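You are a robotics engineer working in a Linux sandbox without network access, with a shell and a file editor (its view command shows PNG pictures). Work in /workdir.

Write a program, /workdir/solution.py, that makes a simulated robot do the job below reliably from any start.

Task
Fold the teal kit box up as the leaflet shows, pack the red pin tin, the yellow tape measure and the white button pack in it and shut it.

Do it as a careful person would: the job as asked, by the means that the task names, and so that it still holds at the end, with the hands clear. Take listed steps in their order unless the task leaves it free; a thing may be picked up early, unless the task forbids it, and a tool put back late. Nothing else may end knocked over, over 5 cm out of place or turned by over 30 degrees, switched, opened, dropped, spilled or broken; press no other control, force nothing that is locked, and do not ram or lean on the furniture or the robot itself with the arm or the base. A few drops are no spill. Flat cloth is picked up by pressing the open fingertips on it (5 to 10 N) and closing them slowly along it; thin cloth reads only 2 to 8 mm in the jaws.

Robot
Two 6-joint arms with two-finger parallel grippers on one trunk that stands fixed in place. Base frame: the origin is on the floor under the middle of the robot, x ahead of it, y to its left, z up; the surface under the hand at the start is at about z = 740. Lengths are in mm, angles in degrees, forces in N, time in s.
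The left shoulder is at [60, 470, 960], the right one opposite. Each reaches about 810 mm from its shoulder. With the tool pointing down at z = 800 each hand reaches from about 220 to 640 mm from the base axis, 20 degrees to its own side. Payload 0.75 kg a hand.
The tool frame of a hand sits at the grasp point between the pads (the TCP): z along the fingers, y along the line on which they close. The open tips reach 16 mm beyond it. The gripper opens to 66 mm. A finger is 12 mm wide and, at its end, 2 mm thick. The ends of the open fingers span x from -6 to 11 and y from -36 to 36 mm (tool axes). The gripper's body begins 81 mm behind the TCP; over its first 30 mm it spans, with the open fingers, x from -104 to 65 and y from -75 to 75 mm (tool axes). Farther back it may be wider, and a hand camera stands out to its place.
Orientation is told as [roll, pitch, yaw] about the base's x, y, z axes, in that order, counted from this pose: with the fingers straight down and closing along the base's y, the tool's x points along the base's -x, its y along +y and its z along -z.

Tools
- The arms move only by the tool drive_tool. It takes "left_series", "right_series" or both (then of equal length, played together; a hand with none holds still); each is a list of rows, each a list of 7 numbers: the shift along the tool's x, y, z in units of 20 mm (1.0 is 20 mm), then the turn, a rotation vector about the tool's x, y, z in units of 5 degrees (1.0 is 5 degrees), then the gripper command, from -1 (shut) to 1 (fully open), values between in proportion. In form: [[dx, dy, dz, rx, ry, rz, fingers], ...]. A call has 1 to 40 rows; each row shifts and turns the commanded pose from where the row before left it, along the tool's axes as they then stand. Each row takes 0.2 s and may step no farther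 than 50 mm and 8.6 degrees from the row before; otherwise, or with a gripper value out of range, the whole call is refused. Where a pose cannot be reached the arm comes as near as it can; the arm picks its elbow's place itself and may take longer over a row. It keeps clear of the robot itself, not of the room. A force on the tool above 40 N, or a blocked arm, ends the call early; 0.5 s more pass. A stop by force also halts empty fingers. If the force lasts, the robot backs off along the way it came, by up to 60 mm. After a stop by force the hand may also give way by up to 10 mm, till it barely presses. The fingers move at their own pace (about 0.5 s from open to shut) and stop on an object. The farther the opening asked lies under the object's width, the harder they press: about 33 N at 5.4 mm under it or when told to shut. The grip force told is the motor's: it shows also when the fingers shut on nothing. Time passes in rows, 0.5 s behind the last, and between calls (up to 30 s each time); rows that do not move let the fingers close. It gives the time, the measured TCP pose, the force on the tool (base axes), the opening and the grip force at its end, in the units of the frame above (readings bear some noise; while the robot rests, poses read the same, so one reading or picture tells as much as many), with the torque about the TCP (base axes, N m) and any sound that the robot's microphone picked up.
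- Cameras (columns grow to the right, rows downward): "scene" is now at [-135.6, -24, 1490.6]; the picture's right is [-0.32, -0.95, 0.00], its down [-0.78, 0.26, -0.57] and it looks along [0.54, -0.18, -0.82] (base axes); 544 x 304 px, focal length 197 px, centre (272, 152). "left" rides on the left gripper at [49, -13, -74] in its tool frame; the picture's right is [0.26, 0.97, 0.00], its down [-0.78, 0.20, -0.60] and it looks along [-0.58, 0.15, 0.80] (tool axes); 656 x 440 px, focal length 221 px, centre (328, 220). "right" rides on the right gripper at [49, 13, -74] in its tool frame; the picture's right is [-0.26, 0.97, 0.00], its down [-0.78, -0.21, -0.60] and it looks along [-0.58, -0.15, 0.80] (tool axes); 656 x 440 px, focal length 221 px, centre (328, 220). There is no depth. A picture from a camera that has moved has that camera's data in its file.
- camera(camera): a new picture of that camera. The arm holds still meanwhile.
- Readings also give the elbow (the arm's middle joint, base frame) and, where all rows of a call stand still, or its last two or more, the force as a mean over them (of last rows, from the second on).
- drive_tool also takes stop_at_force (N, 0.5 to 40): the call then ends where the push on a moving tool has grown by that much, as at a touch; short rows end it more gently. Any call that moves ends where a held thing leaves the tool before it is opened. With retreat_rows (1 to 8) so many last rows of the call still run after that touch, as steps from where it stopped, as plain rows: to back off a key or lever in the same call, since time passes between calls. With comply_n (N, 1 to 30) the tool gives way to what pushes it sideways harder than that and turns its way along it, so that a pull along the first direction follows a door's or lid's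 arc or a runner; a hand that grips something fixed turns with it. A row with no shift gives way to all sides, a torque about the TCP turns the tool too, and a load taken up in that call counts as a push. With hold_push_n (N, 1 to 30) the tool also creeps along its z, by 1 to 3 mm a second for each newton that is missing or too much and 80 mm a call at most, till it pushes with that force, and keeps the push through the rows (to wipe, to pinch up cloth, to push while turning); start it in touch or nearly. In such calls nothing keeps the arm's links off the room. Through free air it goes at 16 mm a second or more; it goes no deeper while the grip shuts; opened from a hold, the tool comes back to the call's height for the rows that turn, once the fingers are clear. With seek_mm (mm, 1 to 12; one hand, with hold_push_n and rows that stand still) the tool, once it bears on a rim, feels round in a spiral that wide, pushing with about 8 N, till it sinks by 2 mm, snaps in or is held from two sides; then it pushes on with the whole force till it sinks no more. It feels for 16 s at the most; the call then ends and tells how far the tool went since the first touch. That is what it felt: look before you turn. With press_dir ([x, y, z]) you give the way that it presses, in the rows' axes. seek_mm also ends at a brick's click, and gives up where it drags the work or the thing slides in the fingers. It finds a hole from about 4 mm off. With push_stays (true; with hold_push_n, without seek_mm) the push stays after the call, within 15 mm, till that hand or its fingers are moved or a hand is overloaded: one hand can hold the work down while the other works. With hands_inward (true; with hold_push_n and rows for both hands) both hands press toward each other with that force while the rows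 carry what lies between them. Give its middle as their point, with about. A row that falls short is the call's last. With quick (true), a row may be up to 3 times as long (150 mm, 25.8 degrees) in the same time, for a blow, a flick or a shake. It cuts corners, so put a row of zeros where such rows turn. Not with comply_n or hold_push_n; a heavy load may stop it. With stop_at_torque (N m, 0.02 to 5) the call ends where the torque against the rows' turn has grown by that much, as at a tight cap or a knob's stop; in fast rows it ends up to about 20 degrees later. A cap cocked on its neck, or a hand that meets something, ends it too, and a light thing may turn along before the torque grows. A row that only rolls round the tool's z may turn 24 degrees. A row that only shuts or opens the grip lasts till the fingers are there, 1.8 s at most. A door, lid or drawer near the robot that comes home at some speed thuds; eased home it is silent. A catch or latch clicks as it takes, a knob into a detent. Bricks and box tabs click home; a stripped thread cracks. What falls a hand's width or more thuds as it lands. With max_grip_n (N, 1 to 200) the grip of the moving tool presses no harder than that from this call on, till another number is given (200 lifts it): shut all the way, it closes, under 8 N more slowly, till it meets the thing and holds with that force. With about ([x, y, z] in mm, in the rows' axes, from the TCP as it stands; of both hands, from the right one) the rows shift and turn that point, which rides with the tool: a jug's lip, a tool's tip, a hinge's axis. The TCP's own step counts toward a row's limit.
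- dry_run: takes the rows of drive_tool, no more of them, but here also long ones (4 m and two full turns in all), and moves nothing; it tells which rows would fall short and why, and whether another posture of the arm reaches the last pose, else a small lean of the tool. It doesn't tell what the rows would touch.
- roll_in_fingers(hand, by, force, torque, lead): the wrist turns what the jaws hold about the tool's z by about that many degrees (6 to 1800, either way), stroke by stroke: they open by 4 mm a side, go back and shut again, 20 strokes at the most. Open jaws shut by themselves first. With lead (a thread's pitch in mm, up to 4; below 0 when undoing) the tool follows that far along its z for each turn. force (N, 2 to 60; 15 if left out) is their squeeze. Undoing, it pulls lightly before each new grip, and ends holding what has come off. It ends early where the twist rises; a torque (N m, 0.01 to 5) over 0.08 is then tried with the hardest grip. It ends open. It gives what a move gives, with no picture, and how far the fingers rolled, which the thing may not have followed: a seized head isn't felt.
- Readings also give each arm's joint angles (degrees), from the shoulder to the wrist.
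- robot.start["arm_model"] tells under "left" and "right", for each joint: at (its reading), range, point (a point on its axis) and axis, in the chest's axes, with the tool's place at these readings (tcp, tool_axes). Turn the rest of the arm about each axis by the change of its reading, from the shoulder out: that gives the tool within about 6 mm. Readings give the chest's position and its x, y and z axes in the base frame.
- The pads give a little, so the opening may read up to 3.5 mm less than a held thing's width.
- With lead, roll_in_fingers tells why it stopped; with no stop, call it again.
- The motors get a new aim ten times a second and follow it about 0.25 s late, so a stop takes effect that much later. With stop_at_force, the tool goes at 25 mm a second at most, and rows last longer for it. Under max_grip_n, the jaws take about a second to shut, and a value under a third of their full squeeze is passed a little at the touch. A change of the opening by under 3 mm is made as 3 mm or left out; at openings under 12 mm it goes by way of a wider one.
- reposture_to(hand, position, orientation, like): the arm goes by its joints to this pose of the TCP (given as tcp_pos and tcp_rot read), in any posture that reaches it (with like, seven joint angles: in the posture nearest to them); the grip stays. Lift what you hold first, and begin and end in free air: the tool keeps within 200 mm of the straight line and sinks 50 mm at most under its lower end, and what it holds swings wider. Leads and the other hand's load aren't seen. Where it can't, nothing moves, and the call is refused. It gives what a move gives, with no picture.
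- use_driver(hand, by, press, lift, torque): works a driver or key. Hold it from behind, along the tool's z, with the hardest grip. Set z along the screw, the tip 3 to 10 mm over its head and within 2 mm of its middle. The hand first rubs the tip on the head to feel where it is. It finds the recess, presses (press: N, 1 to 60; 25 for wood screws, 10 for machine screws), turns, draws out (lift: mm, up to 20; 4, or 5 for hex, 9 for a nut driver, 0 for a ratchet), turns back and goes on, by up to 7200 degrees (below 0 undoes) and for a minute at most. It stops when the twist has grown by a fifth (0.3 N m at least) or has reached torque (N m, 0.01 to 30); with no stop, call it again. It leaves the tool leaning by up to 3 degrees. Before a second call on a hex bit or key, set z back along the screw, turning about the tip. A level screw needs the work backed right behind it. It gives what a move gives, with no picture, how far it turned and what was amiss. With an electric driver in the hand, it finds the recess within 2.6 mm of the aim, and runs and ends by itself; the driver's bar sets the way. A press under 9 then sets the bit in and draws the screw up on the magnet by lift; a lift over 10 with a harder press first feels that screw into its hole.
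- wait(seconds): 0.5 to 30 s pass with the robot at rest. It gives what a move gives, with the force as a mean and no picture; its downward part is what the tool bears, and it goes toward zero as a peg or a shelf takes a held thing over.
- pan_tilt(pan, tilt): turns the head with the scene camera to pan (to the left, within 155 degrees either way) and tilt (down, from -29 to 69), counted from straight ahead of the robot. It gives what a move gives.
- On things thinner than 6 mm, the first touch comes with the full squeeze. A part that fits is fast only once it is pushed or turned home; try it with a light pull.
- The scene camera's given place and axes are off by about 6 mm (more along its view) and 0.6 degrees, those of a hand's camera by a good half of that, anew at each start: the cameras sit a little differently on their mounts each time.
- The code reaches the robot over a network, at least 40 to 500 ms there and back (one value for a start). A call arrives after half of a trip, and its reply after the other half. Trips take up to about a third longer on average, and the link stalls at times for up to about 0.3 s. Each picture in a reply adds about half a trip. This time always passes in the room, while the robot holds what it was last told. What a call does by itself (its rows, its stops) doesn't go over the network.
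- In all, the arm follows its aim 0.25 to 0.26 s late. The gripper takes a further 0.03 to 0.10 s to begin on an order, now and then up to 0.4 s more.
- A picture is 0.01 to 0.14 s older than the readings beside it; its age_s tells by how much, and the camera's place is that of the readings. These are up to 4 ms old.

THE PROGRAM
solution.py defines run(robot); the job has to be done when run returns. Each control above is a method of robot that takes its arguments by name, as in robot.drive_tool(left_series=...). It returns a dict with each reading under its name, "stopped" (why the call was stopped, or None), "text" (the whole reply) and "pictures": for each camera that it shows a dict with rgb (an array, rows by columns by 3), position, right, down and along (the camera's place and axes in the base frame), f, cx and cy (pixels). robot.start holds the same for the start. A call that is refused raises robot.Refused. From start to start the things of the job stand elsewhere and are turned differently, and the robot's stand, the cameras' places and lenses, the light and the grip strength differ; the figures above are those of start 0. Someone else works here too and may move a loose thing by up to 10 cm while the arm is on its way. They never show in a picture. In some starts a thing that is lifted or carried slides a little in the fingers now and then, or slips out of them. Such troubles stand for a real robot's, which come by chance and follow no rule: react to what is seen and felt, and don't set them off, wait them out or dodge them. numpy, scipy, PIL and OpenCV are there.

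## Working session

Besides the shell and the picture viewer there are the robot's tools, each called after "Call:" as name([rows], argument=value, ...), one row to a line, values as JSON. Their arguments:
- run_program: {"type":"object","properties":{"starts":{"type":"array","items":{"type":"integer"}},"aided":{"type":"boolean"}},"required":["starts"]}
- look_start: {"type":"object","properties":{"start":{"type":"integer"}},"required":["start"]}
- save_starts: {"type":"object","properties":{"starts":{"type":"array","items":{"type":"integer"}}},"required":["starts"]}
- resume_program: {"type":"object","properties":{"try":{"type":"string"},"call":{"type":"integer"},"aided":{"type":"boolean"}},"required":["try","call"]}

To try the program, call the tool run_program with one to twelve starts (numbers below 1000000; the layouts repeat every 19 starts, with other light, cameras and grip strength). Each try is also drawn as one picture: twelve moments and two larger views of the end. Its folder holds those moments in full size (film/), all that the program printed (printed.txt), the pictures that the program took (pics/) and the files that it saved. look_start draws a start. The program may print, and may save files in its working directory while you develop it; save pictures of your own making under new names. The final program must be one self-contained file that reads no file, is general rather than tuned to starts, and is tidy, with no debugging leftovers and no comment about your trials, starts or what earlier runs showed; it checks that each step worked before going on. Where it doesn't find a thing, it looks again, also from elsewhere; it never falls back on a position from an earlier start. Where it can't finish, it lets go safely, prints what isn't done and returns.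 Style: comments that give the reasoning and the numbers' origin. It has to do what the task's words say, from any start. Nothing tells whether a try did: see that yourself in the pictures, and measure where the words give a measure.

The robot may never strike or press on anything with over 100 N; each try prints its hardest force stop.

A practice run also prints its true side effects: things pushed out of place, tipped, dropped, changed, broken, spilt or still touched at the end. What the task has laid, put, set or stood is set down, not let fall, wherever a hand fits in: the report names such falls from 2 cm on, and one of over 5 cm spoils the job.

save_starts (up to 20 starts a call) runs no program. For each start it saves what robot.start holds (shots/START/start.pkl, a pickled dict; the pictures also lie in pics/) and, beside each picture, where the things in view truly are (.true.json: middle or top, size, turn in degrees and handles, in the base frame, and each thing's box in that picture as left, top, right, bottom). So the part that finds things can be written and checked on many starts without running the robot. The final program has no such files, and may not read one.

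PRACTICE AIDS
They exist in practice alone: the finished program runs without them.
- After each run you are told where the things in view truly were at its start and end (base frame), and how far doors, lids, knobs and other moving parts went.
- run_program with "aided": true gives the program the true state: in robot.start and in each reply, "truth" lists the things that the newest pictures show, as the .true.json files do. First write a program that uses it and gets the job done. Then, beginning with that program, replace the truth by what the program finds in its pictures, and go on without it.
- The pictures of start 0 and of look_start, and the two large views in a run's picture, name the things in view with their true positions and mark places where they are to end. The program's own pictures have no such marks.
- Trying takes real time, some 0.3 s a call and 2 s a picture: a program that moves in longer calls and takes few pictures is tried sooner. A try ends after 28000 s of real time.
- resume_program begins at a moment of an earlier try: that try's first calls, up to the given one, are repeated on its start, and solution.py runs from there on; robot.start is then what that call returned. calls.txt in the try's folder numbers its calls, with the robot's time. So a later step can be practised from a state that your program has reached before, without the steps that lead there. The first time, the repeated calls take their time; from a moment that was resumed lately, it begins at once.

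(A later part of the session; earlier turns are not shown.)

```bash
cd /workdir/dev; for s in 46 49 51 53 56 58 66 67; do echo "=== $s"; ./sec 059_start$s '>roll_front' 60 130 | awk '/pinch_front/{c++} c>1{exit} {print}' | grep -v " go [lr] " | grep -v "^ margin" | awk 'NR==1 || NR>5' | cut -c1-125; done | head -150
```

```text
=== 46
>roll_front 22
 355 roll_front r [0 -106 34] e[-0 -0.8 -1] F[-2 -5 3] o66 g0 | fr=10.1
 356 roll_front r [2 -97 26] e[2.3 -1.6 1.1] F[-3 -7 6] o66 g0 | 
 357 roll_front r [1 -89 38] e[0.5 0.3 -2.6] F[1 -2 -5] o66 g0 | fr=27.5
 358 roll_front r [0 -83 50] e[-0.2 -1.4 -5.4] F[6 3 -8] o66 g0 | z=742 fr=42.3
 359 roll_front r [0 -73 62] e[-0.3 -0.8 -2.1] F[3 -1 -4] o66 g0 | z=743 tilt=1 fr=65.9
 360 roll_front r [0 -68 63] e[-0.2 -6.3 -4.8] F[-3 -14 1] o66 g0 | y=120 z=742 tilt=0 fr=72.8 to=51.5
 ! 361 ['right hand out of reach, approached as far as the arm can: row 13 (row 13: joint 4 at its end (1 is at the shoulder)
 361 roll_front r [5 -59 77] e[0 0 0] F[8 -1 6] o52 g15 | x=321 y=125 z=741 fr=88 to=24.9 in=-4.8 Ff=89.3
>back_off
 362 withdraw l [-2 65 19] e[-0.7 -2.1 2] F[3 -3 -6] o10 g0 | 
 363 withdraw l [-2 69 97] e[-1.1 2 1.7] F[0 0 -5] o10 g0 | 
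 -> 366 lr 0.73/379 [5.3 0.3 0.1] [0.8 3.7 0.6] x=321 y=126 yaw=-4 fr=87.5 to=25.5 in=-4.8 Ff=89.2 F=82.7 N=83.4 Fb=94 Nb=94.
 HELP ['x']
 -> 371 lr 0.71/272 [-0.6 -0.5 -0.2] [0.7 0.1 0.6] x=320 y=156 yaw=-5 fr=49.3 to=44.1 in=-1 Ff=87.6 F=82.7 N=83.4 Fb=94 Nb=94
 HELP ['front', 'top', 'inner']
>crease_front
 372 get_under_front r [0 -169 35] e[0.3 0.3 0.4] F[-2 -5 4] o36 g0 | 
 373 get_under_front r [-1 -144 34] e[-0.7 -0.4 -0.5] F[-3 -6 2] o36 g0 | 
 374 crease_front l [3 -105 30] e[3 0.8 2.2] F[-3 4 3] o1 g0 | fr=43.4
 375 crease_front l [1 -105 29] e[1.2 -0.1 0.7] F[-3 3 4] o1 g0 | fr=40.6
 376 crease_front l [-1 -109 6] e[-0.6 -3.2 0.1] F[2 -3 22] o1 g0 | x=319 y=157 yaw=-6 fr=0.3 to=85.5 in=4.8
 377 crease_front r [-1 -132 52] e[-0.8 3.3 2.6] F[-1 -4 -2] o36 g0 | to=64 in=1.3
 378 crease_front r [-1 -129 54] e[-1.1 0.7 1.6] F[-3 -7 1] o36 g1 | to=67.9
 379 crease_front r [-38 -187 20] e[-0.7 -1.4 -2.1] F[2 1 3] o0 g2 | to=48.2 in=-0.7
 380 crease_front r [-36 -140 37] e[-0.3 3.2 5.3] F[-1 -5 1] o0 g1 | to=70.1 in=2
 381 crease_front r [-35 -133 33] e[1 -0.5 -1.7] F[-3 -8 4] o0 g1 | to=79.2 in=3
 382 crease_front r [-37 -124 30] e[-0.8 -2.9 -4.5] F[-2 -9 4] o0 g1 | to=94.7 in=4.6
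 383 crease_front r [-35 -113 27] e[1.1 -2.7 -2.8] F[-2 -13 7] o0 g1 | to=114.6 in=6.9
 384 crease_front r [-36 -173 27] e[0.8 -0.1 -1.2] F[3 5 -6] o0 g2 | y=158 to=59.2 in=1.4
 385 leave_front r [2 -177 122] e[2.2 -1.7 -2.8] F[-1 0 -5] o66 g0 | 
 386 let_go l [-2 -108 74] e[-1.6 0.4 -2.4] F[3 -2 -4] o1 g0 | y=157 fr=12.3
 -> 389 lr 0.72/336 [-0.1 2.6 -0.8] [1.5 0.6 1.6] x=319 y=157 yaw=-6 fr=12.3 to=59.1 in=1.4 Ff=87.6 F=82.7 N=83.4 Fb=94 Nb=94
>best_placing
<best_placing [312 120 -5] cpu 1.8
>slide [312 120 -5]
 -> 394 lr 0.72/346 [1 2.5 -0.1] [-0.5 0.2 0] x=319 y=157 yaw=-6 fr=12.3 to=59.1 in=1.4 Ff=87.6 F=82.7 N=83.4 Fb=94 Nb=94.3 N
 395 slide l [5 195 14] e[1.3 -2.6 0.4] F[2 1 2] o1 g0 | 
 396 slide l [3 196 14] e[0.2 -1.2 -0.2] F[3 -2 -3] o1 g0 | 
 397 slide r [5 -14 15] e[1.3 0.5 0.2] F[-4 -11 2] o0 g3 | 
 398 slide l [1 197 3] e[-2.4 -0.2 -0.2] F[-3 1 19] o1 g0 r [5 -13 5] e[1 0.9 0.3] F[-2 -7 12] o0 g4 | x=320 z=741
 399 slide l [-3 156 4] e[1.1 2.8 0.1] F[-2 7 12] o1 g0 r [-5 -59 6] e[-1.5 -1.1 0.8] F[1 11 8] o0 g3 | x=309 y=119 yaw=-7 fr
 400 slide l [-4 158 73] e[-0.7 1.7 -0.5] F[1 1 -5] o1 g0 r [-5 -62 72] e[0.2 -2.4 -3.9] F[0 0 -3] o0 g3 | y=118 z=742
 -> 403 lr 0.71/381 [0.1 2.4 0.9] [-0.6 1.1 0.2] x=309 y=118 yaw=-7 fr=13.6 to=59 in=1.4 Ff=87.5 F=82.6 N=83.4 Fb=94 Nb=94.3 
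=== 49
>roll_front 16
 390 roll_front r [1 -89 40] e[0.9 0.9 0.5] F[1 -1 -6] o66 g0 | fr=27.8
 391 roll_front r [1 -83 51] e[0.7 -1 -3.1] F[4 5 -7] o66 g1 | z=742 tilt=1 fr=40.6
 392 roll_front r [1 -74 63] e[0.7 -1.5 -0.7] F[1 -2 0] o66 g0 | z=743 fr=62.6 ba=1
 393 roll_front r [1 -66 65] e[1 -4.3 -3.2] F[-5 -18 8] o66 g2 | y=77 z=741 tilt=0 in=0.3 to=51 fr=78.6 ba=0 Ff=88
 394 roll_front r [10 -62 59] e[10.3 -1.1 7.3] F[-2 -13 13] o64 g19 | x=394 to=59.1 fr=84.3
 395 roll_front r [2 -60 50] e[2.5 -2.6 1.8] F[-1 -13 12] o62 g15 | y=78 in=5.7 to=68.5 Nf=92.8 fr=86.5 Ff=91.6
 396 roll_front r [1 -63 37] e[1.1 -7 -6.2] F[-2 -15 11] o57 g16 | in=8.1 N=89.3 to=92.6 Nf=89 fr=81.3 Ff=89 F=89.3
 397 roll_front r [7 -73 41] e[7 -13.6 -12.8] F[0 -4 -2] o57 g19 | x=395 y=79 in=6.8 fr=61.8 Ff=86.2 F=85.3
 398 roll_front r [2 -67 40] e[2.2 -10.5 -6.7] F[-3 -16 2] o55 g15 | z=743 tilt=1 in=11.1 to=95.3 Nf=91 fr=70 ba=1.5 Ff=99.2 
 399 roll_front r [2 -65 32] e[1.6 -9.4 -8.1] F[-2 -17 4] o54 g15 | y=80 z=741 tilt=0 in=14.9 N=90.9 to=91.7 Nf=106.8 fr=76.2
 400 roll_front r [1 -65 29] e[0.6 -7.5 -6] F[-5 -22 5] o53 g15 | in=13.7 N=91.9 to=90.6 Nf=112.7 fr=81.4 Ff=112.6
 401 roll_front r [1 -61 29] e[1.1 -0.5 3] F[4 9 5] o53 g16 | in=9.7 Nf=91.8 fr=85.5 Ff=104
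 402 roll_front r [1 -61 21] e[0.9 1.8 3.3] F[4 2 11] o52 g15 | in=12.9 Ff=102.7
 403 roll_front r [1 -61 18] e[0.6 3 4.9] F[3 1 12] o51 g15 | in=14.3
 404 roll_front r [0 -61 15] e[0.4 2.8 2.7] F[2 2 14] o50 g16 | Ff=101.6
 405 roll_front r [-1 -62 7] e[-0.9 1.4 -6.2] F[6 14 7] o48 g15 | in=18.4 fr=83.7 Ff=99.1
 406 pinch_front r [-4 -73 7] e[-5.9 8.5 4] F[5 21 0] o47 g26 | x=389 y=72 yaw=-10 in=21.9 to=88.6 Nf=89.3 fr=81.4 Ff=89.3
=== 51
>roll_front 22
 362 roll_front r [1 -108 35] e[1.5 -0.1 -0.3] F[3 5 -4] o66 g0 | fr=12.8
 363 roll_front r [-1 -98 24] e[-1.3 -0.4 -1.1] F[-3 -5 3] o66 g0 | 
 364 roll_front r [0 -89 40] e[0.4 1.1 0] F[-1 -2 -6] o66 g0 | fr=32.6
 365 roll_front r [1 -82 53] e[1.2 0.2 -2] F[4 4 -7] o66 g0 | z=742 tilt=1 fr=48.8
 366 roll_front r [1 -74 64] e[1.1 -1.6 -0.2] F[2 0 -2] o66 g0 | z=744 tilt=2 ba=1.9 fr=65.8
 367 roll_front r [2 -67 62] e[2 -5.3 -6] F[-2 -12 2] o66 g0 | y=122 z=742 tilt=0 ba=0.2 fr=78.4 to=52.1
 ! 368 ["right hand out of reach, approached as far as the arm can: row 16 (row 16: the arm can't take that pose from this po
 368 roll_front r [5 -66 56] e[0 0 0] F[0 -8 3] o61 g18 | x=352 y=126 yaw=-1 z=741 fr=68.7 to=73.3
>back_off
 369 withdraw l [-1 67 18] e[0.4 -0.6 0.8] F[3 -2 -5] o11 g0 | x=341 y=149 yaw=0 z=749 tilt=4 ba=3.1 F=77.2 in=5.8 Fb=95.1 fr
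 370 withdraw l [-1 68 95] e[0.8 0.4 0.1] F[1 -1 -4] o11 g0 | x=340 y=151 z=750 Fb=92.8
 -> 373 lr 0.68/385 [2.7 0 2.3] [-1.1 -0 -3.5] x=340 y=151 z=750 tilt=4 ba=2.8 F=77 N=80 in=5.8 Fb=92.8 fr=40.4 Nb=91.8 to=95
 HELP ['top']
>best_placing
<best_placing [336 120 0] cpu 1.9
>slide [336 120 0]
 -> 377 l 0.66/363 [0.9 2.3 2] x=341 y=158 yaw=1 F=77 N=80 in=0.7 Fb=92.6 fr=38.9 Nb=91.7 to=58.1 Ff=88.1 Nf=89.3 ERR fr 49/3
 HELP ['top', 'inner']
>best_placing
<best_placing [318 140 10] cpu 1.7
>slide [318 140 10]
 -> 382 lr 0.71/463 [0.1 1.2 -1.2] [1.5 -0.1 0.1] x=341 y=158 yaw=1 F=77 N=80 in=0.7 Fb=92.6 fr=38.9 Nb=91.7 to=58.1 Ff=88.1 
 383 slide l [46 191 14] e[0.6 -3.9 0.6] F[1 -1 3] o0 g26 | 
 384 slide l [45 194 14] e[-0.2 -1.5 0.3] F[5 -2 -5] o0 g25 | 
 385 slide r [4 -12 20] e[3.6 4 4.5] F[-2 -6 2] o0 g24 | 
 386 slide r [4 -13 17] e[3.5 3.4 2.2] F[6 13 -3] o0 g24 | 
 387 slide r [2 -13 18] e[0.8 3 3.1] F[7 15 -4] o0 g24 | 
 388 slide r [-1 -17 15] e[-1.4 -1 -0.3] F[-1 -3 -1] o0 g24 | 
 389 slide l [44 195 3] e[-1.1 0.3 -0.6] F[-1 0 13] o0 g26 r [2 -15 5] e[0.8 1.8 0] F[-3 -4 7] o0 g24 | z=741
 390 slide l [-7 182 3] e[-1.4 0.5 -0.5] F[7 1 4] o0 g26 r [-20 -37 5] e[-3.6 -2.2 -0.1] F[4 8 6] o0 g24 | x=319 y=140 yaw=7
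 391 slide l [-8 182 3] e[-3.4 1.1 -0.8] F[-1 4 16] o0 g26 r [-20 -36 4] e[-6.8 -4 -0.5] F[-8 -16 17] o0 g24 | y=139
 392 slide l [-11 183 71] e[-2.8 0.6 -1.9] F[0 0 -4] o0 g26 r [-20 -34 78] e[-0.1 2 3.6] F[0 2 -3] o0 g24 | x=318 z=742
 -> 395 lr 0.68/452 [0.4 1.4 -1.2] [0.6 -0.5 0.2] x=318 y=139 yaw=7 F=77 N=80 in=0.7 Fb=92.6 fr=38.3 Nb=91.7 to=58.1 Ff=88.1 
 -> 400 lr 0.72/536 [0.7 -0.2 -0.3] [-0.5 0.4 -0.2] x=318 y=139 yaw=7 F=77 N=80 in=0.7 Fb=92.6 fr=38.3 Nb=91.7 to=56.8 Ff=88.
>roll_front 22
 402 press l [-2 53 7] e[-2.1 -3.6 0.2] F[-2 2 20] o0 g26 | z=741
 403 roll_front r [-1 -142 112] e[-1.2 -3.7 7.6] F[0 1 3] o66 g0 | 
 404 roll_front r [1 -138 107] e[0.6 -0.3 2.4] F[-4 -4 2] o66 g0 | 
 405 roll_front r [5 -94 67] e[4.7 -2.4 1.2] F[-5 -7 3] o66 g0 | fr=40.5 to=58.2
 406 roll_front r [5 -94 65] e[5.4 -2.4 -0.2] F[3 -1 4] o66 g0 | fr=38.6 to=66.7
 407 roll_front r [4 -95 64] e[3.9 -3.2 -1] F[1 -3 3] o66 g0 | to=65.6
=== 53
>roll_front 16
 365 roll_front r [5 -101 29] e[5.4 -8.6 -5.8] F[-2 -10 -5] o66 g0 | x=355 y=102 yaw=1 z=742 tilt=1 fr=4.1
 366 roll_front r [11 -98 39] e[11.1 -14.8 -13.5] F[7 -8 -7] o66 g1 | x=358 y=105 yaw=2 z=746 tilt=3 ba=3.1
 367 roll_front r [17 -97 48] e[16.9 -23 -15.2] F[5 -15 -7] o66 g0 | x=360 y=108 yaw=3 z=748 tilt=5 ba=5.2
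 368 roll_front r [28 -92 55] e[28.2 -30.9 -13.3] F[-4 -30 5] o66 g1 | x=366 y=112 yaw=6 z=751 tilt=7 N=91.5 ba=6.8
 369 roll_front r [31 -92 40] e[31.1 -30.4 -11.8] F[2 -16 2] o49 g7 | x=367 y=113 yaw=7 z=749 tilt=5 N=89 ba=5.4
 ! 370 ['stopped in row 4 (left hand): the force on the tool passed its limit at 45 N (the readings are from after the stop);
 370 roll_front r [33 -94 41] e[0 0 0] F[2 1 0] o47 g2 | x=368 y=114 z=750 tilt=7 N=91.3 ba=6.7
>back_off
 371 withdraw l [22 79 41] e[17.2 2.8 21.2] F[4 -3 -6] o10 g0 | x=370 y=129 yaw=6 z=744 tilt=2 fr=2 N=88 ba=1.3
 372 withdraw l [18 81 117] e[13.5 4.8 22.5] F[1 0 -4] o10 g0 | tilt=1
 373 withdraw r [27 -101 96] e[-1.2 -0.9 1] F[5 6 -2] o57 g0 | x=367 y=137 yaw=5 z=742 tilt=0 fr=0.7 ba=0
 -> 376 lr 0.86/645 [2.8 -0.5 0.9] [1.6 0.5 0.3] x=367 y=137 yaw=5 in=1.3 to=58 fr=0.7 N=88 F=83.6 Nf=-29.3 Ff=-4.8 Nb=-29.6 
>best_placing
<best_placing [342 120 5] cpu 1.1
>slide [342 120 5]
 -> 381 lr 0.91/676 [2.5 -0.5 -0.4] [1.4 2.3 -0.6] x=367 y=137 yaw=5 in=1.3 to=58 fr=0.7 N=88 F=83.6 Nf=-29.3 Ff=-4.8 Nb=-29.
 382 slide l [16 197 29] e[13.7 0.4 15.5] F[1 -1 2] o0 g6 | 
 383 slide l [11 200 21] e[8.9 2.6 7.5] F[-3 1 2] o0 g6 | 
 384 slide l [8 197 19] e[5.2 0.3 4.8] F[-4 3 2] o0 g6 | 
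 385 slide l [5 195 16] e[2.6 -2.3 2.4] F[-2 3 2] o0 g5 | 
 386 slide l [3 195 15] e[1 -2.3 1.4] F[-1 1 1] o0 g5 | 
 387 slide r [1 -13 15] e[-0.4 1.1 0.1] F[0 0 2] o0 g24 | 
 388 slide l [1 194 3] e[-0.9 -3.4 -0.7] F[2 -1 6] o0 g6 r [2 -16 3] e[0.7 -1.8 -2.2] F[-1 0 10] o0 g24 | z=741
 389 slide l [-27 178 3] e[-5.3 -4.5 -0.4] F[5 -1 -2] o0 g6 r [-22 -32 4] e[-0.8 -2.6 -1.3] F[7 7 7] o0 g24 | x=345 y=120
 390 slide l [-26 179 3] e[-9.6 -7.5 -0.9] F[-9 1 14] o0 g6 r [-23 -31 3] e[-1.6 -4.4 -2.2] F[-4 -12 16] o0 g25 | y=121
 391 slide l [-20 181 76] e[5.9 1.4 3.5] F[-2 0 -4] o0 g6 r [-22 -35 71] e[0.9 -4 -1.4] F[0 0 -3] o0 g24 | y=120 yaw=4 z=742
 -> 394 lr 0.87/624 [2.3 0 -0.1] [1.7 2.1 -0.5] x=345 y=120 yaw=4 in=1.3 to=57.7 fr=0.6 N=87.8 F=83.5 Nf=-29.3 Ff=-4.8 Nb=-29
 -> 400 lr 0.87/654 [3 -0.3 1.3] [2.1 0.2 0.9] x=345 y=120 yaw=4 in=1.3 to=57.7 fr=0.6 N=87.8 F=83.5 Nf=-29.3 Ff=-4.8 Nb=-29.
>roll_front 22
 406 press l [-3 53 7] e[-2.6 -3.6 0.6] F[1 0 21] o0 g6 | z=741
 407 roll_front r [-3 -150 81] e[-3.3 5.3 1.8] F[0 1 2] o66 g0 | 
 408 roll_front r [-1 -154 79] e[-1.1 1 0.5] F[5 4 -5] o66 g0 | 
 409 roll_front r [1 -112 36] e[0.8 1 1.2] F[-4 -5 4] o66 g0 | to=58.7
 410 roll_front r [3 -105 25] e[2.5 -1.6 0.1] F[-4 -7 2] o66 g0 | y=121
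 411 roll_front r [7 -101 29] e[7.4 -9 -6.3] F[-1 -8 -6] o66 g0 | x=346 y=122 yaw=5 z=742 tilt=1 fr=4.1
 412 roll_front r [8 -97 42] e[8.5 -14.2 -11] F[7 -7 -8] o66 g0 | y=124 z=747 tilt=4 ba=4.2
=== 56
>roll_front 8
 676 roll_front r [1 -134 87] e[1 13 7.9] F[-4 -3 2] o66 g0 | 
 677 roll_front r [6 -137 91] e[6.1 9.7 12.3] F[4 2 -4] o66 g0 | 
 678 roll_front r [18 -98 52] e[17.7 6.1 16.6] F[-6 -11 6] o66 g0 | y=102 yaw=14 fr=20.7 to=81.5
```

```bash
cd /workdir/dev; for s in 38 58 67 49; do echo "=== $s"; grep -E "CHECKPOINT|^ *! " ../runs/062_start$s/log.txt | cut -c1-150; grep -c "^>lift" ../runs/062_start$s/log.txt;  grep -E "^>" ../runs/062_start$s/log.txt | awk '{print $1}' | uniq -c | awk '{printf "%s×%s ", $2, $1}'; echo; grep BAD ../runs/062_start$s/log.txt | sed 's/  */ /g; s/\[.*\] x=/x=/' | sed 's/x=.*ERR/ERR/' | head -8; done; grep -n "^def touching" -A14 src/*.py | cut -d- -f3- | cut -c1-170
```

```text
=== 38
CHECKPOINT survey call 27 t 66.3 x=278 y=157
CHECKPOINT 1 call 119 t 227.5 x=316 y=194 yaw=2 Ff=-5.5 F=83.8 Fb=-5.5 Nb=1.2
CHECKPOINT 2 call 198 t 373.4 x=399 y=316 yaw=-17 Ff=-5.5 Nf=-39.1 F=83.4 N=90.2 Fb=-5.6 Nb=-39.1
CHECKPOINT 3 call 234 t 439.2 x=335 y=161 Ff=88 Nf=-39.1 F=77.2 N=88.8 Fb=-5.6 Nb=-39.1
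CHECKPOINT 4 call 276 t 519.3 x=304 y=220 yaw=-5 Ff=88 Nf=-29.1 F=75.6 N=88.7 Fb=93 Nb=-39.1
CHECKPOINT 5 call 316 t 601.8 x=339 y=221 yaw=-10 Ff=87.9 Nf=-30.1 F=84.3 N=80.8 Fb=93 Nb=93.6
CHECKPOINT 6 call 350 t 674.3 x=350 y=120 yaw=5 Ff=87.9 Nf=89.6 F=84.3 N=83.8 Fb=92.9 Nb=93.6
   ! 390 ['stopped in row 7 (right hand): the force on the tool passed its limit at 40 N (the readings are from after the stop); the commanded pose is
5
>best_placing×1 >slide×1 >lift×1 >best_placing×1 >slide×1 >lift×1 >best_placing×1 >slide×1 >stroke×2 >best_placing×1 >slide×1 >lift×3 >stroke×2 >best_placing×1 >slide×1 >push_ear×1 >best_placing×1 >slide×1 >push_ear×1 >best_placing×1 >slide×1 >push_ear×1 >best_placing×1 >slide×1 >push_ear×1 >best_placing×1 >slide×1 >crease_front×1 >back_off×1 >crease_front×1 >best_placing×1 >slide×1 >roll_front×1 
=== 58
CHECKPOINT survey call 27 t 75.8 x=302 y=161 yaw=16
CHECKPOINT 1 call 113 t 259.6 x=289 y=172 yaw=16 Nb=0.7 F=83.5 Ff=-4.7 Fb=-4.7
   ! 153 ['stopped in row 5 (left hand): the force on the tool passed its limit at 45 N (the readings are from after the stop); the commanded pose is 
CHECKPOINT 2 call 207 t 467.3 x=376 y=377 yaw=-30 Nf=-40.2 N=92 Nb=-40.2 F=83.1 Ff=-4.7 Fb=-4.8
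CHECKPOINT 3 call 246 t 556.9 x=295 y=180 yaw=-4 Nf=-23.8 N=92.2 Nb=-38.8 F=77.1 Ff=90 Fb=-4.8
CHECKPOINT 4 call 269 t 604.5 x=296 y=181 yaw=-3 Nf=-25 N=92.2 Nb=-38.8 F=78.1 Ff=90 Fb=93.4
CHECKPOINT 5 call 311 t 710.5 x=341 y=117 yaw=5 Nf=-27.7 N=80.2 Nb=95.9 F=84.1 Ff=89.9 Fb=93.3
CHECKPOINT 6 call 334 t 763.0 x=342 y=116 yaw=5 Nf=92.3 N=82.5 Nb=95.9 F=84.1 Ff=89.9 Fb=93.3
7
>lift×3 >best_placing×1 >slide×1 >stroke×2 >best_placing×1 >slide×1 >lift×4 >stroke×2 >best_placing×1 >slide×1 >push_ear×2 >best_placing×1 >slide×1 >best_placing×2 >push_ear×2 >crease_front×1 >roll_front×1 
=== 67
CHECKPOINT survey call 27 t 64.7 x=273 y=165 yaw=-20
   ! 124 ['stopped in row 11 (left hand): the held thing left the tool; the commanded pose is now the measured one']
CHECKPOINT 1 call 140 t 264.9 x=312 y=301 yaw=-12 F=82.6 Fb=-3.3 Ff=-3.1
CHECKPOINT 2 call 202 t 384.7 x=385 y=370 yaw=-29 F=82.3 Fb=-3.3 Ff=-3 N=85.7 Nb=-17 Nf=-16.9
CHECKPOINT 3 call 239 t 458.2 x=292 y=178 yaw=-6 F=77.3 Fb=-3.2 Ff=87.7 N=85.5 Nb=-16.9 Nf=-11.8
CHECKPOINT 4 call 264 t 497.8 x=292 y=178 yaw=-6 F=74.4 Fb=91.7 Ff=87.7 N=85.5 Nb=-16.9 Nf=-11.9
CHECKPOINT 5 call 299 t 573.0 x=346 y=117 yaw=5 F=83.2 Fb=91.6 Ff=87.6 N=76.3 Nb=92.5 Nf=-12.3
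CHECKPOINT 6 call 322 t 610.6 x=346 y=117 yaw=5 F=83.2 Fb=91.6 Ff=87.6 N=80.5 Nb=92.5 Nf=88.9
   ! 415 ['stopped in row 1 (right hand): the force on the tool passed its limit at 47 N (the readings are from after the stop); the commanded pose is
5
>best_placing×1 >slide×1 >best_placing×1 >lift×1 >best_placing×1 >slide×1 >best_placing×1 >lift×1 >best_placing×1 >slide×1 >lift×1 >best_placing×1 >slide×1 >stroke×2 >best_placing×1 >slide×1 >lift×2 >stroke×2 >best_placing×1 >slide×1 >push_ear×2 >best_placing×1 >slide×1 >push_ear×2 >crease_front×1 >roll_front×2 >back_off×1 >best_placing×1 >slide×1 >roll_front×1 
 -> 393 r 0.76/402 ERR fr 50/39 in 47/8 N 76/86 y 113/121 BAD
 -> 398 lr 0.69/526 ERR fr 50/39 to 80/56 in 39/8 N 79/86 BAD
 -> 426 l 0.75/428 ERR fr 63/42 to 45/56 in -3/7 BAD
 -> 437 l 0.78/406 ERR fr 61/42 in -7/7 BAD
 -> 442 lr 0.68/499 ERR fr 60/42 in -10/7 BAD
=== 49
CHECKPOINT survey call 25 t 56.5 x=454 y=84 yaw=8
CHECKPOINT 1 call 110 t 225.6 x=388 y=90 yaw=7 Nb=1.2 Ff=-5.9 F=84.2 Fb=-6
CHECKPOINT 2 call 160 t 354.5 x=413 y=91 yaw=11 N=92 Nf=-41.3 Nb=-41.4 Ff=-5.9 F=83.8 Fb=-6
CHECKPOINT 3 call 198 t 432.1 x=401 y=74 yaw=-15 N=91.7 Nf=-41.2 Nb=-41.3 Ff=87.4 F=79 Fb=-6
CHECKPOINT 4 call 224 t 479.1 x=402 y=75 yaw=-15 N=91.6 Nf=-41.2 Nb=-41.3 Ff=87.3 F=71.3 Fb=94.5
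CHECKPOINT 5 call 246 t 521.4 x=403 y=77 yaw=-15 N=78.9 Nf=-41.1 Nb=94.6 Ff=87.3 F=71.3 Fb=94.5
CHECKPOINT 6 call 267 t 564.8 x=404 y=76 yaw=-15 N=80.7 Nf=92.9 Nb=94.6 Ff=87.3 F=71.3 Fb=94.5
   ! 364 ['heard: click, click']
CHECKPOINT 7 call 379 t 790.0 x=405 y=71 yaw=-14 in=90.2 N=91.5 to=89 Nf=89.6 Nb=94.4 fr=89.4 Ff=89.6 F=89.1 Fb=94.4
7
>best_placing×1 >slide×1 >lift×3 >stroke×2 >lift×2 >stroke×2 >best_placing×1 >slide×1 >push_ear×4 >crease_front×1 >roll_front×2 >best_placing×1 >slide×1 >lift×2 

    """The pose in which the shut fingertips bear on a point, with the corner that lies toward a direction."""
    return Pose(point - R[:, 0] * np.clip(8 * toward @ R[:, 0], -1, 1) * 4.7, R, 0, push)


def facing(hand, point):
    """The heading from a hand's shoulder to a point."""
    return angle_of(*(point - shoulder(hand))[1::-1])


def other(hand):
    return HANDS[hand == 'left']


def guarded(step):
```

```bash
cd /workdir/dev; cat src/h_lid.py src/j_job.py; cat r.py variant.py
```

```text
# ---------------------------------------------------------------------------------------------
# The back wall and the lid.
# ---------------------------------------------------------------------------------------------
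# The lid is lifted so far, and its weight then lets it sink to about RAISED. From LOWEST on a hand fits under it.
LIFTED, RAISED, LOWEST = 60.0, 21.0, 15.0
# With the lid folded so far, the tuck flap's rim is 20 mm over the front wall. It clears that wall from 100 degrees on.
AJAR, TUCKED = 62.0, 112.0


def made_up(box):
    """The box as it will be once its front is locked and the lid's flaps are folded."""
    return box.but({name: max(box[name], 88) for name in ('far', 'near', 'front', 'top', 'inner', 'far wing', 'near wing')},
                   tuck=max(box['tuck'], 45))


def lifting_pose(box, wing, back, opening):
    """The left hand on a wing, by which it lifts the lid. It pulls outward as well, so that the lid's own crease stays straight."""
    bent, s = box.but(back=back), np.sign(PANELS[wing].outward[0])
    R = aim(box['yaw'] - 90, 62 + back + box['lid'])
    pull = (1.8 * bent.inward('back') + 2.5 * bent.frame('back')[1][:, 1]) * (back > box['back'])
    return Pose(bent.at(s * (WING_CREASE + 22), 195, CARD / 2, wing), R, opening, pull)


def lid_pose(box, back, lid, radius, force):
    """The shut left hand pushing on the lid from behind, so many mm from its crease."""
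    bent = box.but(back=back, lid=lid)
    R = aim(box['yaw'] - 90, np.interp(back + lid, [40, 90, 160], [18, 32, 55]))
    return touching(bent.at(0, LID_CREASE + radius, 0, 'lid'), R, force * bent.inward('lid'), bent.inward('lid'))


def behind_lid(box, radius):
    start = lid_pose(box, box['back'], box['lid'], radius, 0)
    return [start.shifted(72 * box.R[:, 1]), start.shifted(12 * box.R[:, 1])]


def closing_pose(box, back, lid, force, brace=0.0):
    """The upper fingertip of the left hand on the lid, and the lower one behind the back wall. That keeps the wall upright,
    which the wings need to pass the ears, and braces the box against a push from the front."""
    bent, V = box.but(back=back, lid=lid), box.R[:, 1]
    tip = bent.at(0, LID_CREASE + 48, 0, 'lid')
    across = tip - bent.at(0, HALF_DEPTH + 38, 0, 'back')
    # While the lid still overhangs, the hand lies flat and half shut, to fit in between it and the table.
    R = aim(box['yaw'] - 90, max(angle_of(-across @ V, across[2]), np.clip(back + lid - 27, 12, 24)), 90)
    opening = np.interp(back + lid, [55, 100], [14, length(across)])
    half, push = R[:, 1] * np.sign(R[:, 1] @ (Z - V)) * opening / 2, force * bent.inward('lid')
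    return Pose(tip - half, R, opening, push - brace * V, np.cross(half, push + brace * V))


def closing_start(box):
    start = closing_pose(box, box['back'], box['lid'], 0)
    return [start.shifted(box.R @ vec(0, 75, 25)), start.shifted(16 * box.R[:, 1])]


def tuck_pose(box, lid, tuck):
    """The shut right hand pushing on the tuck flap from the front."""
    bent, radius = box.but(back=90, lid=lid, tuck=tuck), 23
    force = min(crease_moment('tuck', box['tuck'], tuck), 125) / radius
    return Pose(bent.at(0, TUCK_CREASE + radius, 0, 'tuck') - 2 * bent.inward('tuck'), aim(box['yaw'] + 90, 45, -90), 0, force * bent.inward('tuck'))


def on_lid(box, down):
    return touching(box.at(0, -52, WALL + CARD), aim(box['yaw'] + 90, 50, -90), -down * Z)


def back_step(box):
    box = made_up(box)
    rest, upright = box.but(back=max(box['back'], RAISED)), box.but(back=92)
    pushing = [*behind_lid(rest, 122), lid_pose(box, 92, 0, 122, 2)]
    for wing in ('far wing', 'near wing'):
        lifting = [lifting_pose(box, wing, box['back'], 28).free(70)] + [lifting_pose(box, wing, a, 0) for a in (0, LIFTED)]
        for v, elevation, spin in ((20, 56, -90), (8, 64, -90), (20, 56, 0), (-5, 76, -90), (-5, 70, 0)):
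            hold = holding(box, 'right', v, elevation, -14 * Z, spin)
            yield Way((wing, hold), {'left': lifting + pushing if box['back'] < LOWEST else pushing, 'right': [hold.free(80), hold]},
                      clearance([hold], raised(upright)) + 4)


def shut_step(box):
    box = made_up(box)
    if box['back'] < 25:
        box = box.but(back=45, lid=10)
    left = [*closing_start(box), closing_pose(box, 90, 30, 4), closing_pose(box, 90, 88, 10)]
    right = [on_ridge(box, (0, 0)).free(50), on_ridge(box, (3, -14)), tuck_pose(box, AJAR, 40), tuck_pose(box, 77, 100)]
    yield Way((), {'left': left, 'right': right}, AMPLE)


class Lid(Tray):
    def lift_lid(self, wing):
        body, box = self.body, self.box
        start = lifting_pose(box, wing, box['back'], 28)
        body.fly('left', start.free(32), within=2)
        body.fly('left', start, step=10)
        body.play({'left': [start.but(opening=0)] * 6}, max_grip_n=14)
        body.follow('left', [lifting_pose(box, wing, a, 0) for a in np.linspace(box['back'], LIFTED, 9)[1:]], every=4, limit=(6, 6), step=12)
        down = [lifting_pose(box, wing, a, 0).free() for a in np.linspace(LIFTED, RAISED + 4, 4)]
        loose = down[-1].but(opening=30)
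        body.move('left', *down, loose, loose, loose.shifted(-55 * loose.R[:, 2]), step=12)
        self.expect({'back': RAISED}, 11)
        self.distrust([wing], 4)

    @guarded
    def raise_back(self, wing, hold):
        body = self.body
        self.press('right', hold.placed(self.box.placing))
        self.expect({'back': self.box['back']}, 11, 4)
        if self.box['back'] < LOWEST:
            self.lift_lid(wing)
            self.go('left', behind_lid(self.box, 122)[0])
            self.observe(*HANDS)
        box = self.box
        if box['back'] >= LOWEST:
            angles = [(a, box['lid'] + 10) for a in np.linspace(box['back'], 90, 7)] + [(90, 22), (90, 32)]
            body.fly('left', behind_lid(box, 122)[1], within=3)
            body.follow('left', [lid_pose(box, a, lid, 122, a / 50) for a, lid in angles], every=3, step=12)
            self.expect({'back': 40, 'lid': 9}, 11, 4)
            self.distrust(['tuck'], 9)
            body.move('left', *[lid_pose(box, a, lid, 122, 0) for a, lid in np.linspace((90, 32), (40, 8), 6)],
                      behind_lid(self.box, 122)[0], step=16)
        self.let_go('right', 80)
        body.fly('right', front_view(box))
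        self.observe(*HANDS)

    def fold_back(self, also):
        """Stands the back wall up, where there is room for some later steps too."""
        for again in (False, False, True, True):
            for ear in EARS[1:3]:
                if self.box['back'] < LOWEST and (again or self.box[ear] < EAR_REST['back']):
                    self.push_ear(ear, *self.get_ready(ear_step(ear), [back_step]))
            self.raise_back(*self.get_ready(back_step, (), also))
            if self.box['back'] > 30:
                return
        raise Failed('the back wall does not stay up')

    @guarded
    def push_shut(self):
        body, box, V, (left, right) = self.body, self.box, self.box.R[:, 1], self.arms.values()
        self.press('right', on_ridge(box, (3, -14)))
        self.expect({'back': box['back'], 'lid': 40, 'tuck': box['tuck']}, moved=12)
        body.fly('left', closing_start(box)[1], step=12, within=2.5)
        # The back wall has to stand before the wings come down, which is from 43 degrees of the lid on.
        rising = np.linspace((box['back'], box['lid'] + 6), (90, max(box['lid'] + 6, 30)), 6)
        body.follow('left', [closing_pose(box, back, lid, 2.5) for back, lid in rising], every=2, limit=(8, 8), step=9)
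        body.follow('left', [closing_pose(box, 91, lid, 4, 1.5) for lid in (36, 42, 49, 56)], limit=(8, 8), step=6, max_grip_n=20)
        self.let_go('right', 6)
        body.follow('left', [closing_pose(box, 90, AJAR, 4)] * 2, limit=(8, 8))
        first = tuck_pose(box, AJAR, box['tuck'] - 35).free()
        body.fly('right', right.goal.shifted(-62 * V), first.shifted(vec(0, 0, 6) - 42 * V), first, step=12, within=2)

        def both(lid, tuck, force):
            """A step of both hands, each led on by what it lacks."""
            pusher = tuck_pose(box, lid, tuck)
            poses = {'left': closing_pose(box, 90, lid, force, 0.7 * pusher.push @ V), 'right': pusher}
            body.play({hand: body.path(hand, [pose.shifted(self.arms[hand].ahead)], 4) for hand, pose in poses.items()})
            for hand, pose in poses.items():
                self.arms[hand].ahead = np.clip(self.arms[hand].ahead + 0.6 * (pose.p - self.arms[hand].pose.p), -9, 9)

        for tuck in (*np.linspace(box['tuck'], TUCKED, 5), TUCKED):
            both(AJAR, tuck, 3.5)
        for lid, tuck in ((66, 112), (70, 112), (73, 110), (76, 106), (78, 101), (80, 94)):
            both(lid, tuck, 5)
        # The flap's rim is now behind the front wall. It is let spring against that, or it would come down on the things.
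        here = right.pose.but(opening=0)
        body.play({'left': body.path('left', [closing_pose(box, 90, 80, 5.5).shifted(left.ahead)], 2),
                   'right': body.path('right', [here.free(2).shifted(-8 * V), here.free(16).shifted(-32 * V)], 5)})
        body.follow('left', [closing_pose(box, 90, lid, force) for lid, force in ((84, 7), (88, 9))], limit=(8, 8))
        body.fly('right', right.goal.free(30), on_lid(box, 0).free(36), step=12)
        for down in (0, 8, 17):
            body.move('right', on_lid(box, down), step=4)
        self.let_go('left', 4)
        body.fly('left', left.goal.but(opening=FULL_OPENING).shifted(box.R @ vec(0, 10, 25)), left.goal.shifted(box.R @ vec(0, 90, 80)), step=12)
        self.let_go('right', 10)
        body.fly('right', front_view(box))
        self.expect({'back': 88, 'lid': 93, 'tuck': 86})
        self.observe(*HANDS, outcomes=[{'back': 45, 'lid': 45, 'tuck': 60}])

    def shut(self):
        for _ in range(2):
            self.get_ready(shut_step)
            self.push_shut()
            if self.box['back'] + self.box['lid'] > 170:
                return
        raise Failed('the lid does not stay shut')


# ---------------------------------------------------------------------------------------------
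# The job.
# ---------------------------------------------------------------------------------------------
def survey_poses(hand, box, higher):
    """Poses from which a hand sees the flat blank. They differ in every joint, so that each joint's zero shows."""
    s = SIDE[hand]
    x, y = np.clip(box['x'], 250, 480), np.clip(box['y'], -100, 270) + (60 if hand == 'left' else -30)
    return [Pose((max(x + dx, 290), y + dy * s, z + higher), R, FULL_OPENING) for dx, dy, z, R in (
        (-20, 90, 900, aim(-90 * s, 90, 15 * s)), (-20, 20, 850, aim(-80 * s, 60, 90 * s)), (-40, 20, 870, aim(0, 105)),
        (10, 20, 850, aim(-60 * s, 55, -100 * s)), (-10, 60, 850, aim(-90 * s, 80)))]


class Job(Packer):
    def swing_to(self, hand, pose):
        """Before the room is known: takes a hand, high over the table, to a pose or the nearest that it reaches. Tells whether it got there."""
        arm = self.arms[hand]
        shifts = np.stack(np.meshgrid(np.arange(-60, 21, 10), np.arange(0, 241, 20) * SIDE[hand], (0, 20, 40)), -1).reshape(-1, 3)
        lack = np.maximum(10 - self.own_margin(hand, pose.shifted(shifts))[0], 0)
        try:
            self.body.fly(hand, *arm.swing(arm.goal, pose.shifted(shifts[np.argmin(length(shifts * [2, 1, 2]) + 50 * lack)]))[1:], step=32)
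        except Stopped:
            return False
        return True

    def survey(self):
        """Finds the flat blank, calibrates both arms on it, and finds the leaflet and the board."""
        body = self.body
        views = [View(name, picture) for name, picture in body.robot.start['pictures'].items()]
        for higher in (0, 15, 30):
            box = search_blank(sum(card_map(view, view.given) * (1 if view.name == 'scene' else 0.3) for view in views), np.arange(-60, 61, 3))[1]
            self.swing_to('right', self.PARK['right'])
            views = []
            for hand in HANDS:
                views += [body.look(hand) for pose in survey_poses(hand, box, higher) if self.swing_to(hand, pose)]
                self.swing_to(hand, self.PARK[hand])
            overview = [body.look('right'), body.look('scene')]
            views.append(overview[1])
            if len(views) < 9:
                continue
            # Someone may have moved the blank meanwhile; then the views do not agree, and are taken anew.
            cals, body.scene_error, self.box, misses = calibrate(views, box)
            if sum(len(miss) >= 50 and np.median(np.abs(miss)) < 1 for miss in misses) < len(views) - 2:
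                continue
            for hand, arm in self.arms.items():
                arm.cal = cals[hand]
                arm.goal = arm.pose
            self.leaflet = Leaflet.find([(view, body.camera(view)) for view in views], self.box)
            self.board = Board.find([(view, body.camera(view)) for view in overview])
            if self.leaflet and self.board:
                return
        raise Failed('the blank, the leaflet and the board cannot all be made out')

    def stand_back(self):
        """The box is not slid with things in it, so it first goes where there is room for packing and shutting too."""
        self.park('right')
        self.arms['right'].correct(0 * Z)
        self.board = Board.find([self.sight('right'), self.sight('scene')]) or self.board
        for name in SIZES:
            self.find_thing(name)
        self.fold_back([*map(self.pack_step, SIZES), shut_step])

    def steps(self):
        """The job's steps in their order: what each is called, its method, and what that is given.
        The lid's flaps are creased while it still lies on the table, which then backs them."""
        ears, flaps = [*map(ear_step, EARS), crease_step, roll_step], [strokes_on('near wing'), strokes_on('tuck')]
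        return [('finding the box', self.survey),
                ('folding the far side', self.fold, 'far', 2, 70, 170, 200, [strokes_on('near')]),
                ('folding the near side', self.fold, 'near', 2, 70, 170, 200, ears[:1]),
                *((f'folding the {name}', self.fold_ear, name, ears[i + 1:]) for i, name in enumerate(EARS)),
                ('locking the front wall', self.lock_front),
                ('folding the far wing', self.fold, 'far wing', 2, 80, 165, 24, flaps),
                ('folding the near wing', self.fold, 'near wing', 2, 80, 165, 24, flaps[1:]),
                ('folding the tuck flap', self.fold, 'tuck', 1, 45, 115, 24, []),
                ('standing the back wall up', self.stand_back),
                *((f'packing the {name}', self.pack, name) for name in SIZES),
                ('shutting the lid', self.shut)]

    def do(self, step, *settings):
        """A step that fails is begun once more, with the hands drawn back and after a fresh look at the box."""
        try:
            step(*settings)
        except (Failed, self.body.robot.Refused):
            if not (self.leaflet and self.board):
                raise
            self.back_off()
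            self.sure = False
            step(*settings)


def run(robot):
    job = Job(Body(robot))
    steps = job.steps()
    try:
        while steps:
            job.do(*steps[0][1:])
            steps.pop(0)
        print('The box is folded, packed and shut.')
    except (Failed, robot.Refused) as trouble:
        print(f'Stopped, since {trouble}. Not done: {", ".join(step[0] for step in steps)}.')
        job.withdraw()
def run(robot):
    try: job = begin(robot)
    except Exception as e: log(traceback.format_exc()); pickle.dump(PICS, open('pics.pkl', 'wb')); return print('survey failed', repr(e))
    stages(job)
VARIANT = dict(limit=2150, wall=2900, help=False)
```

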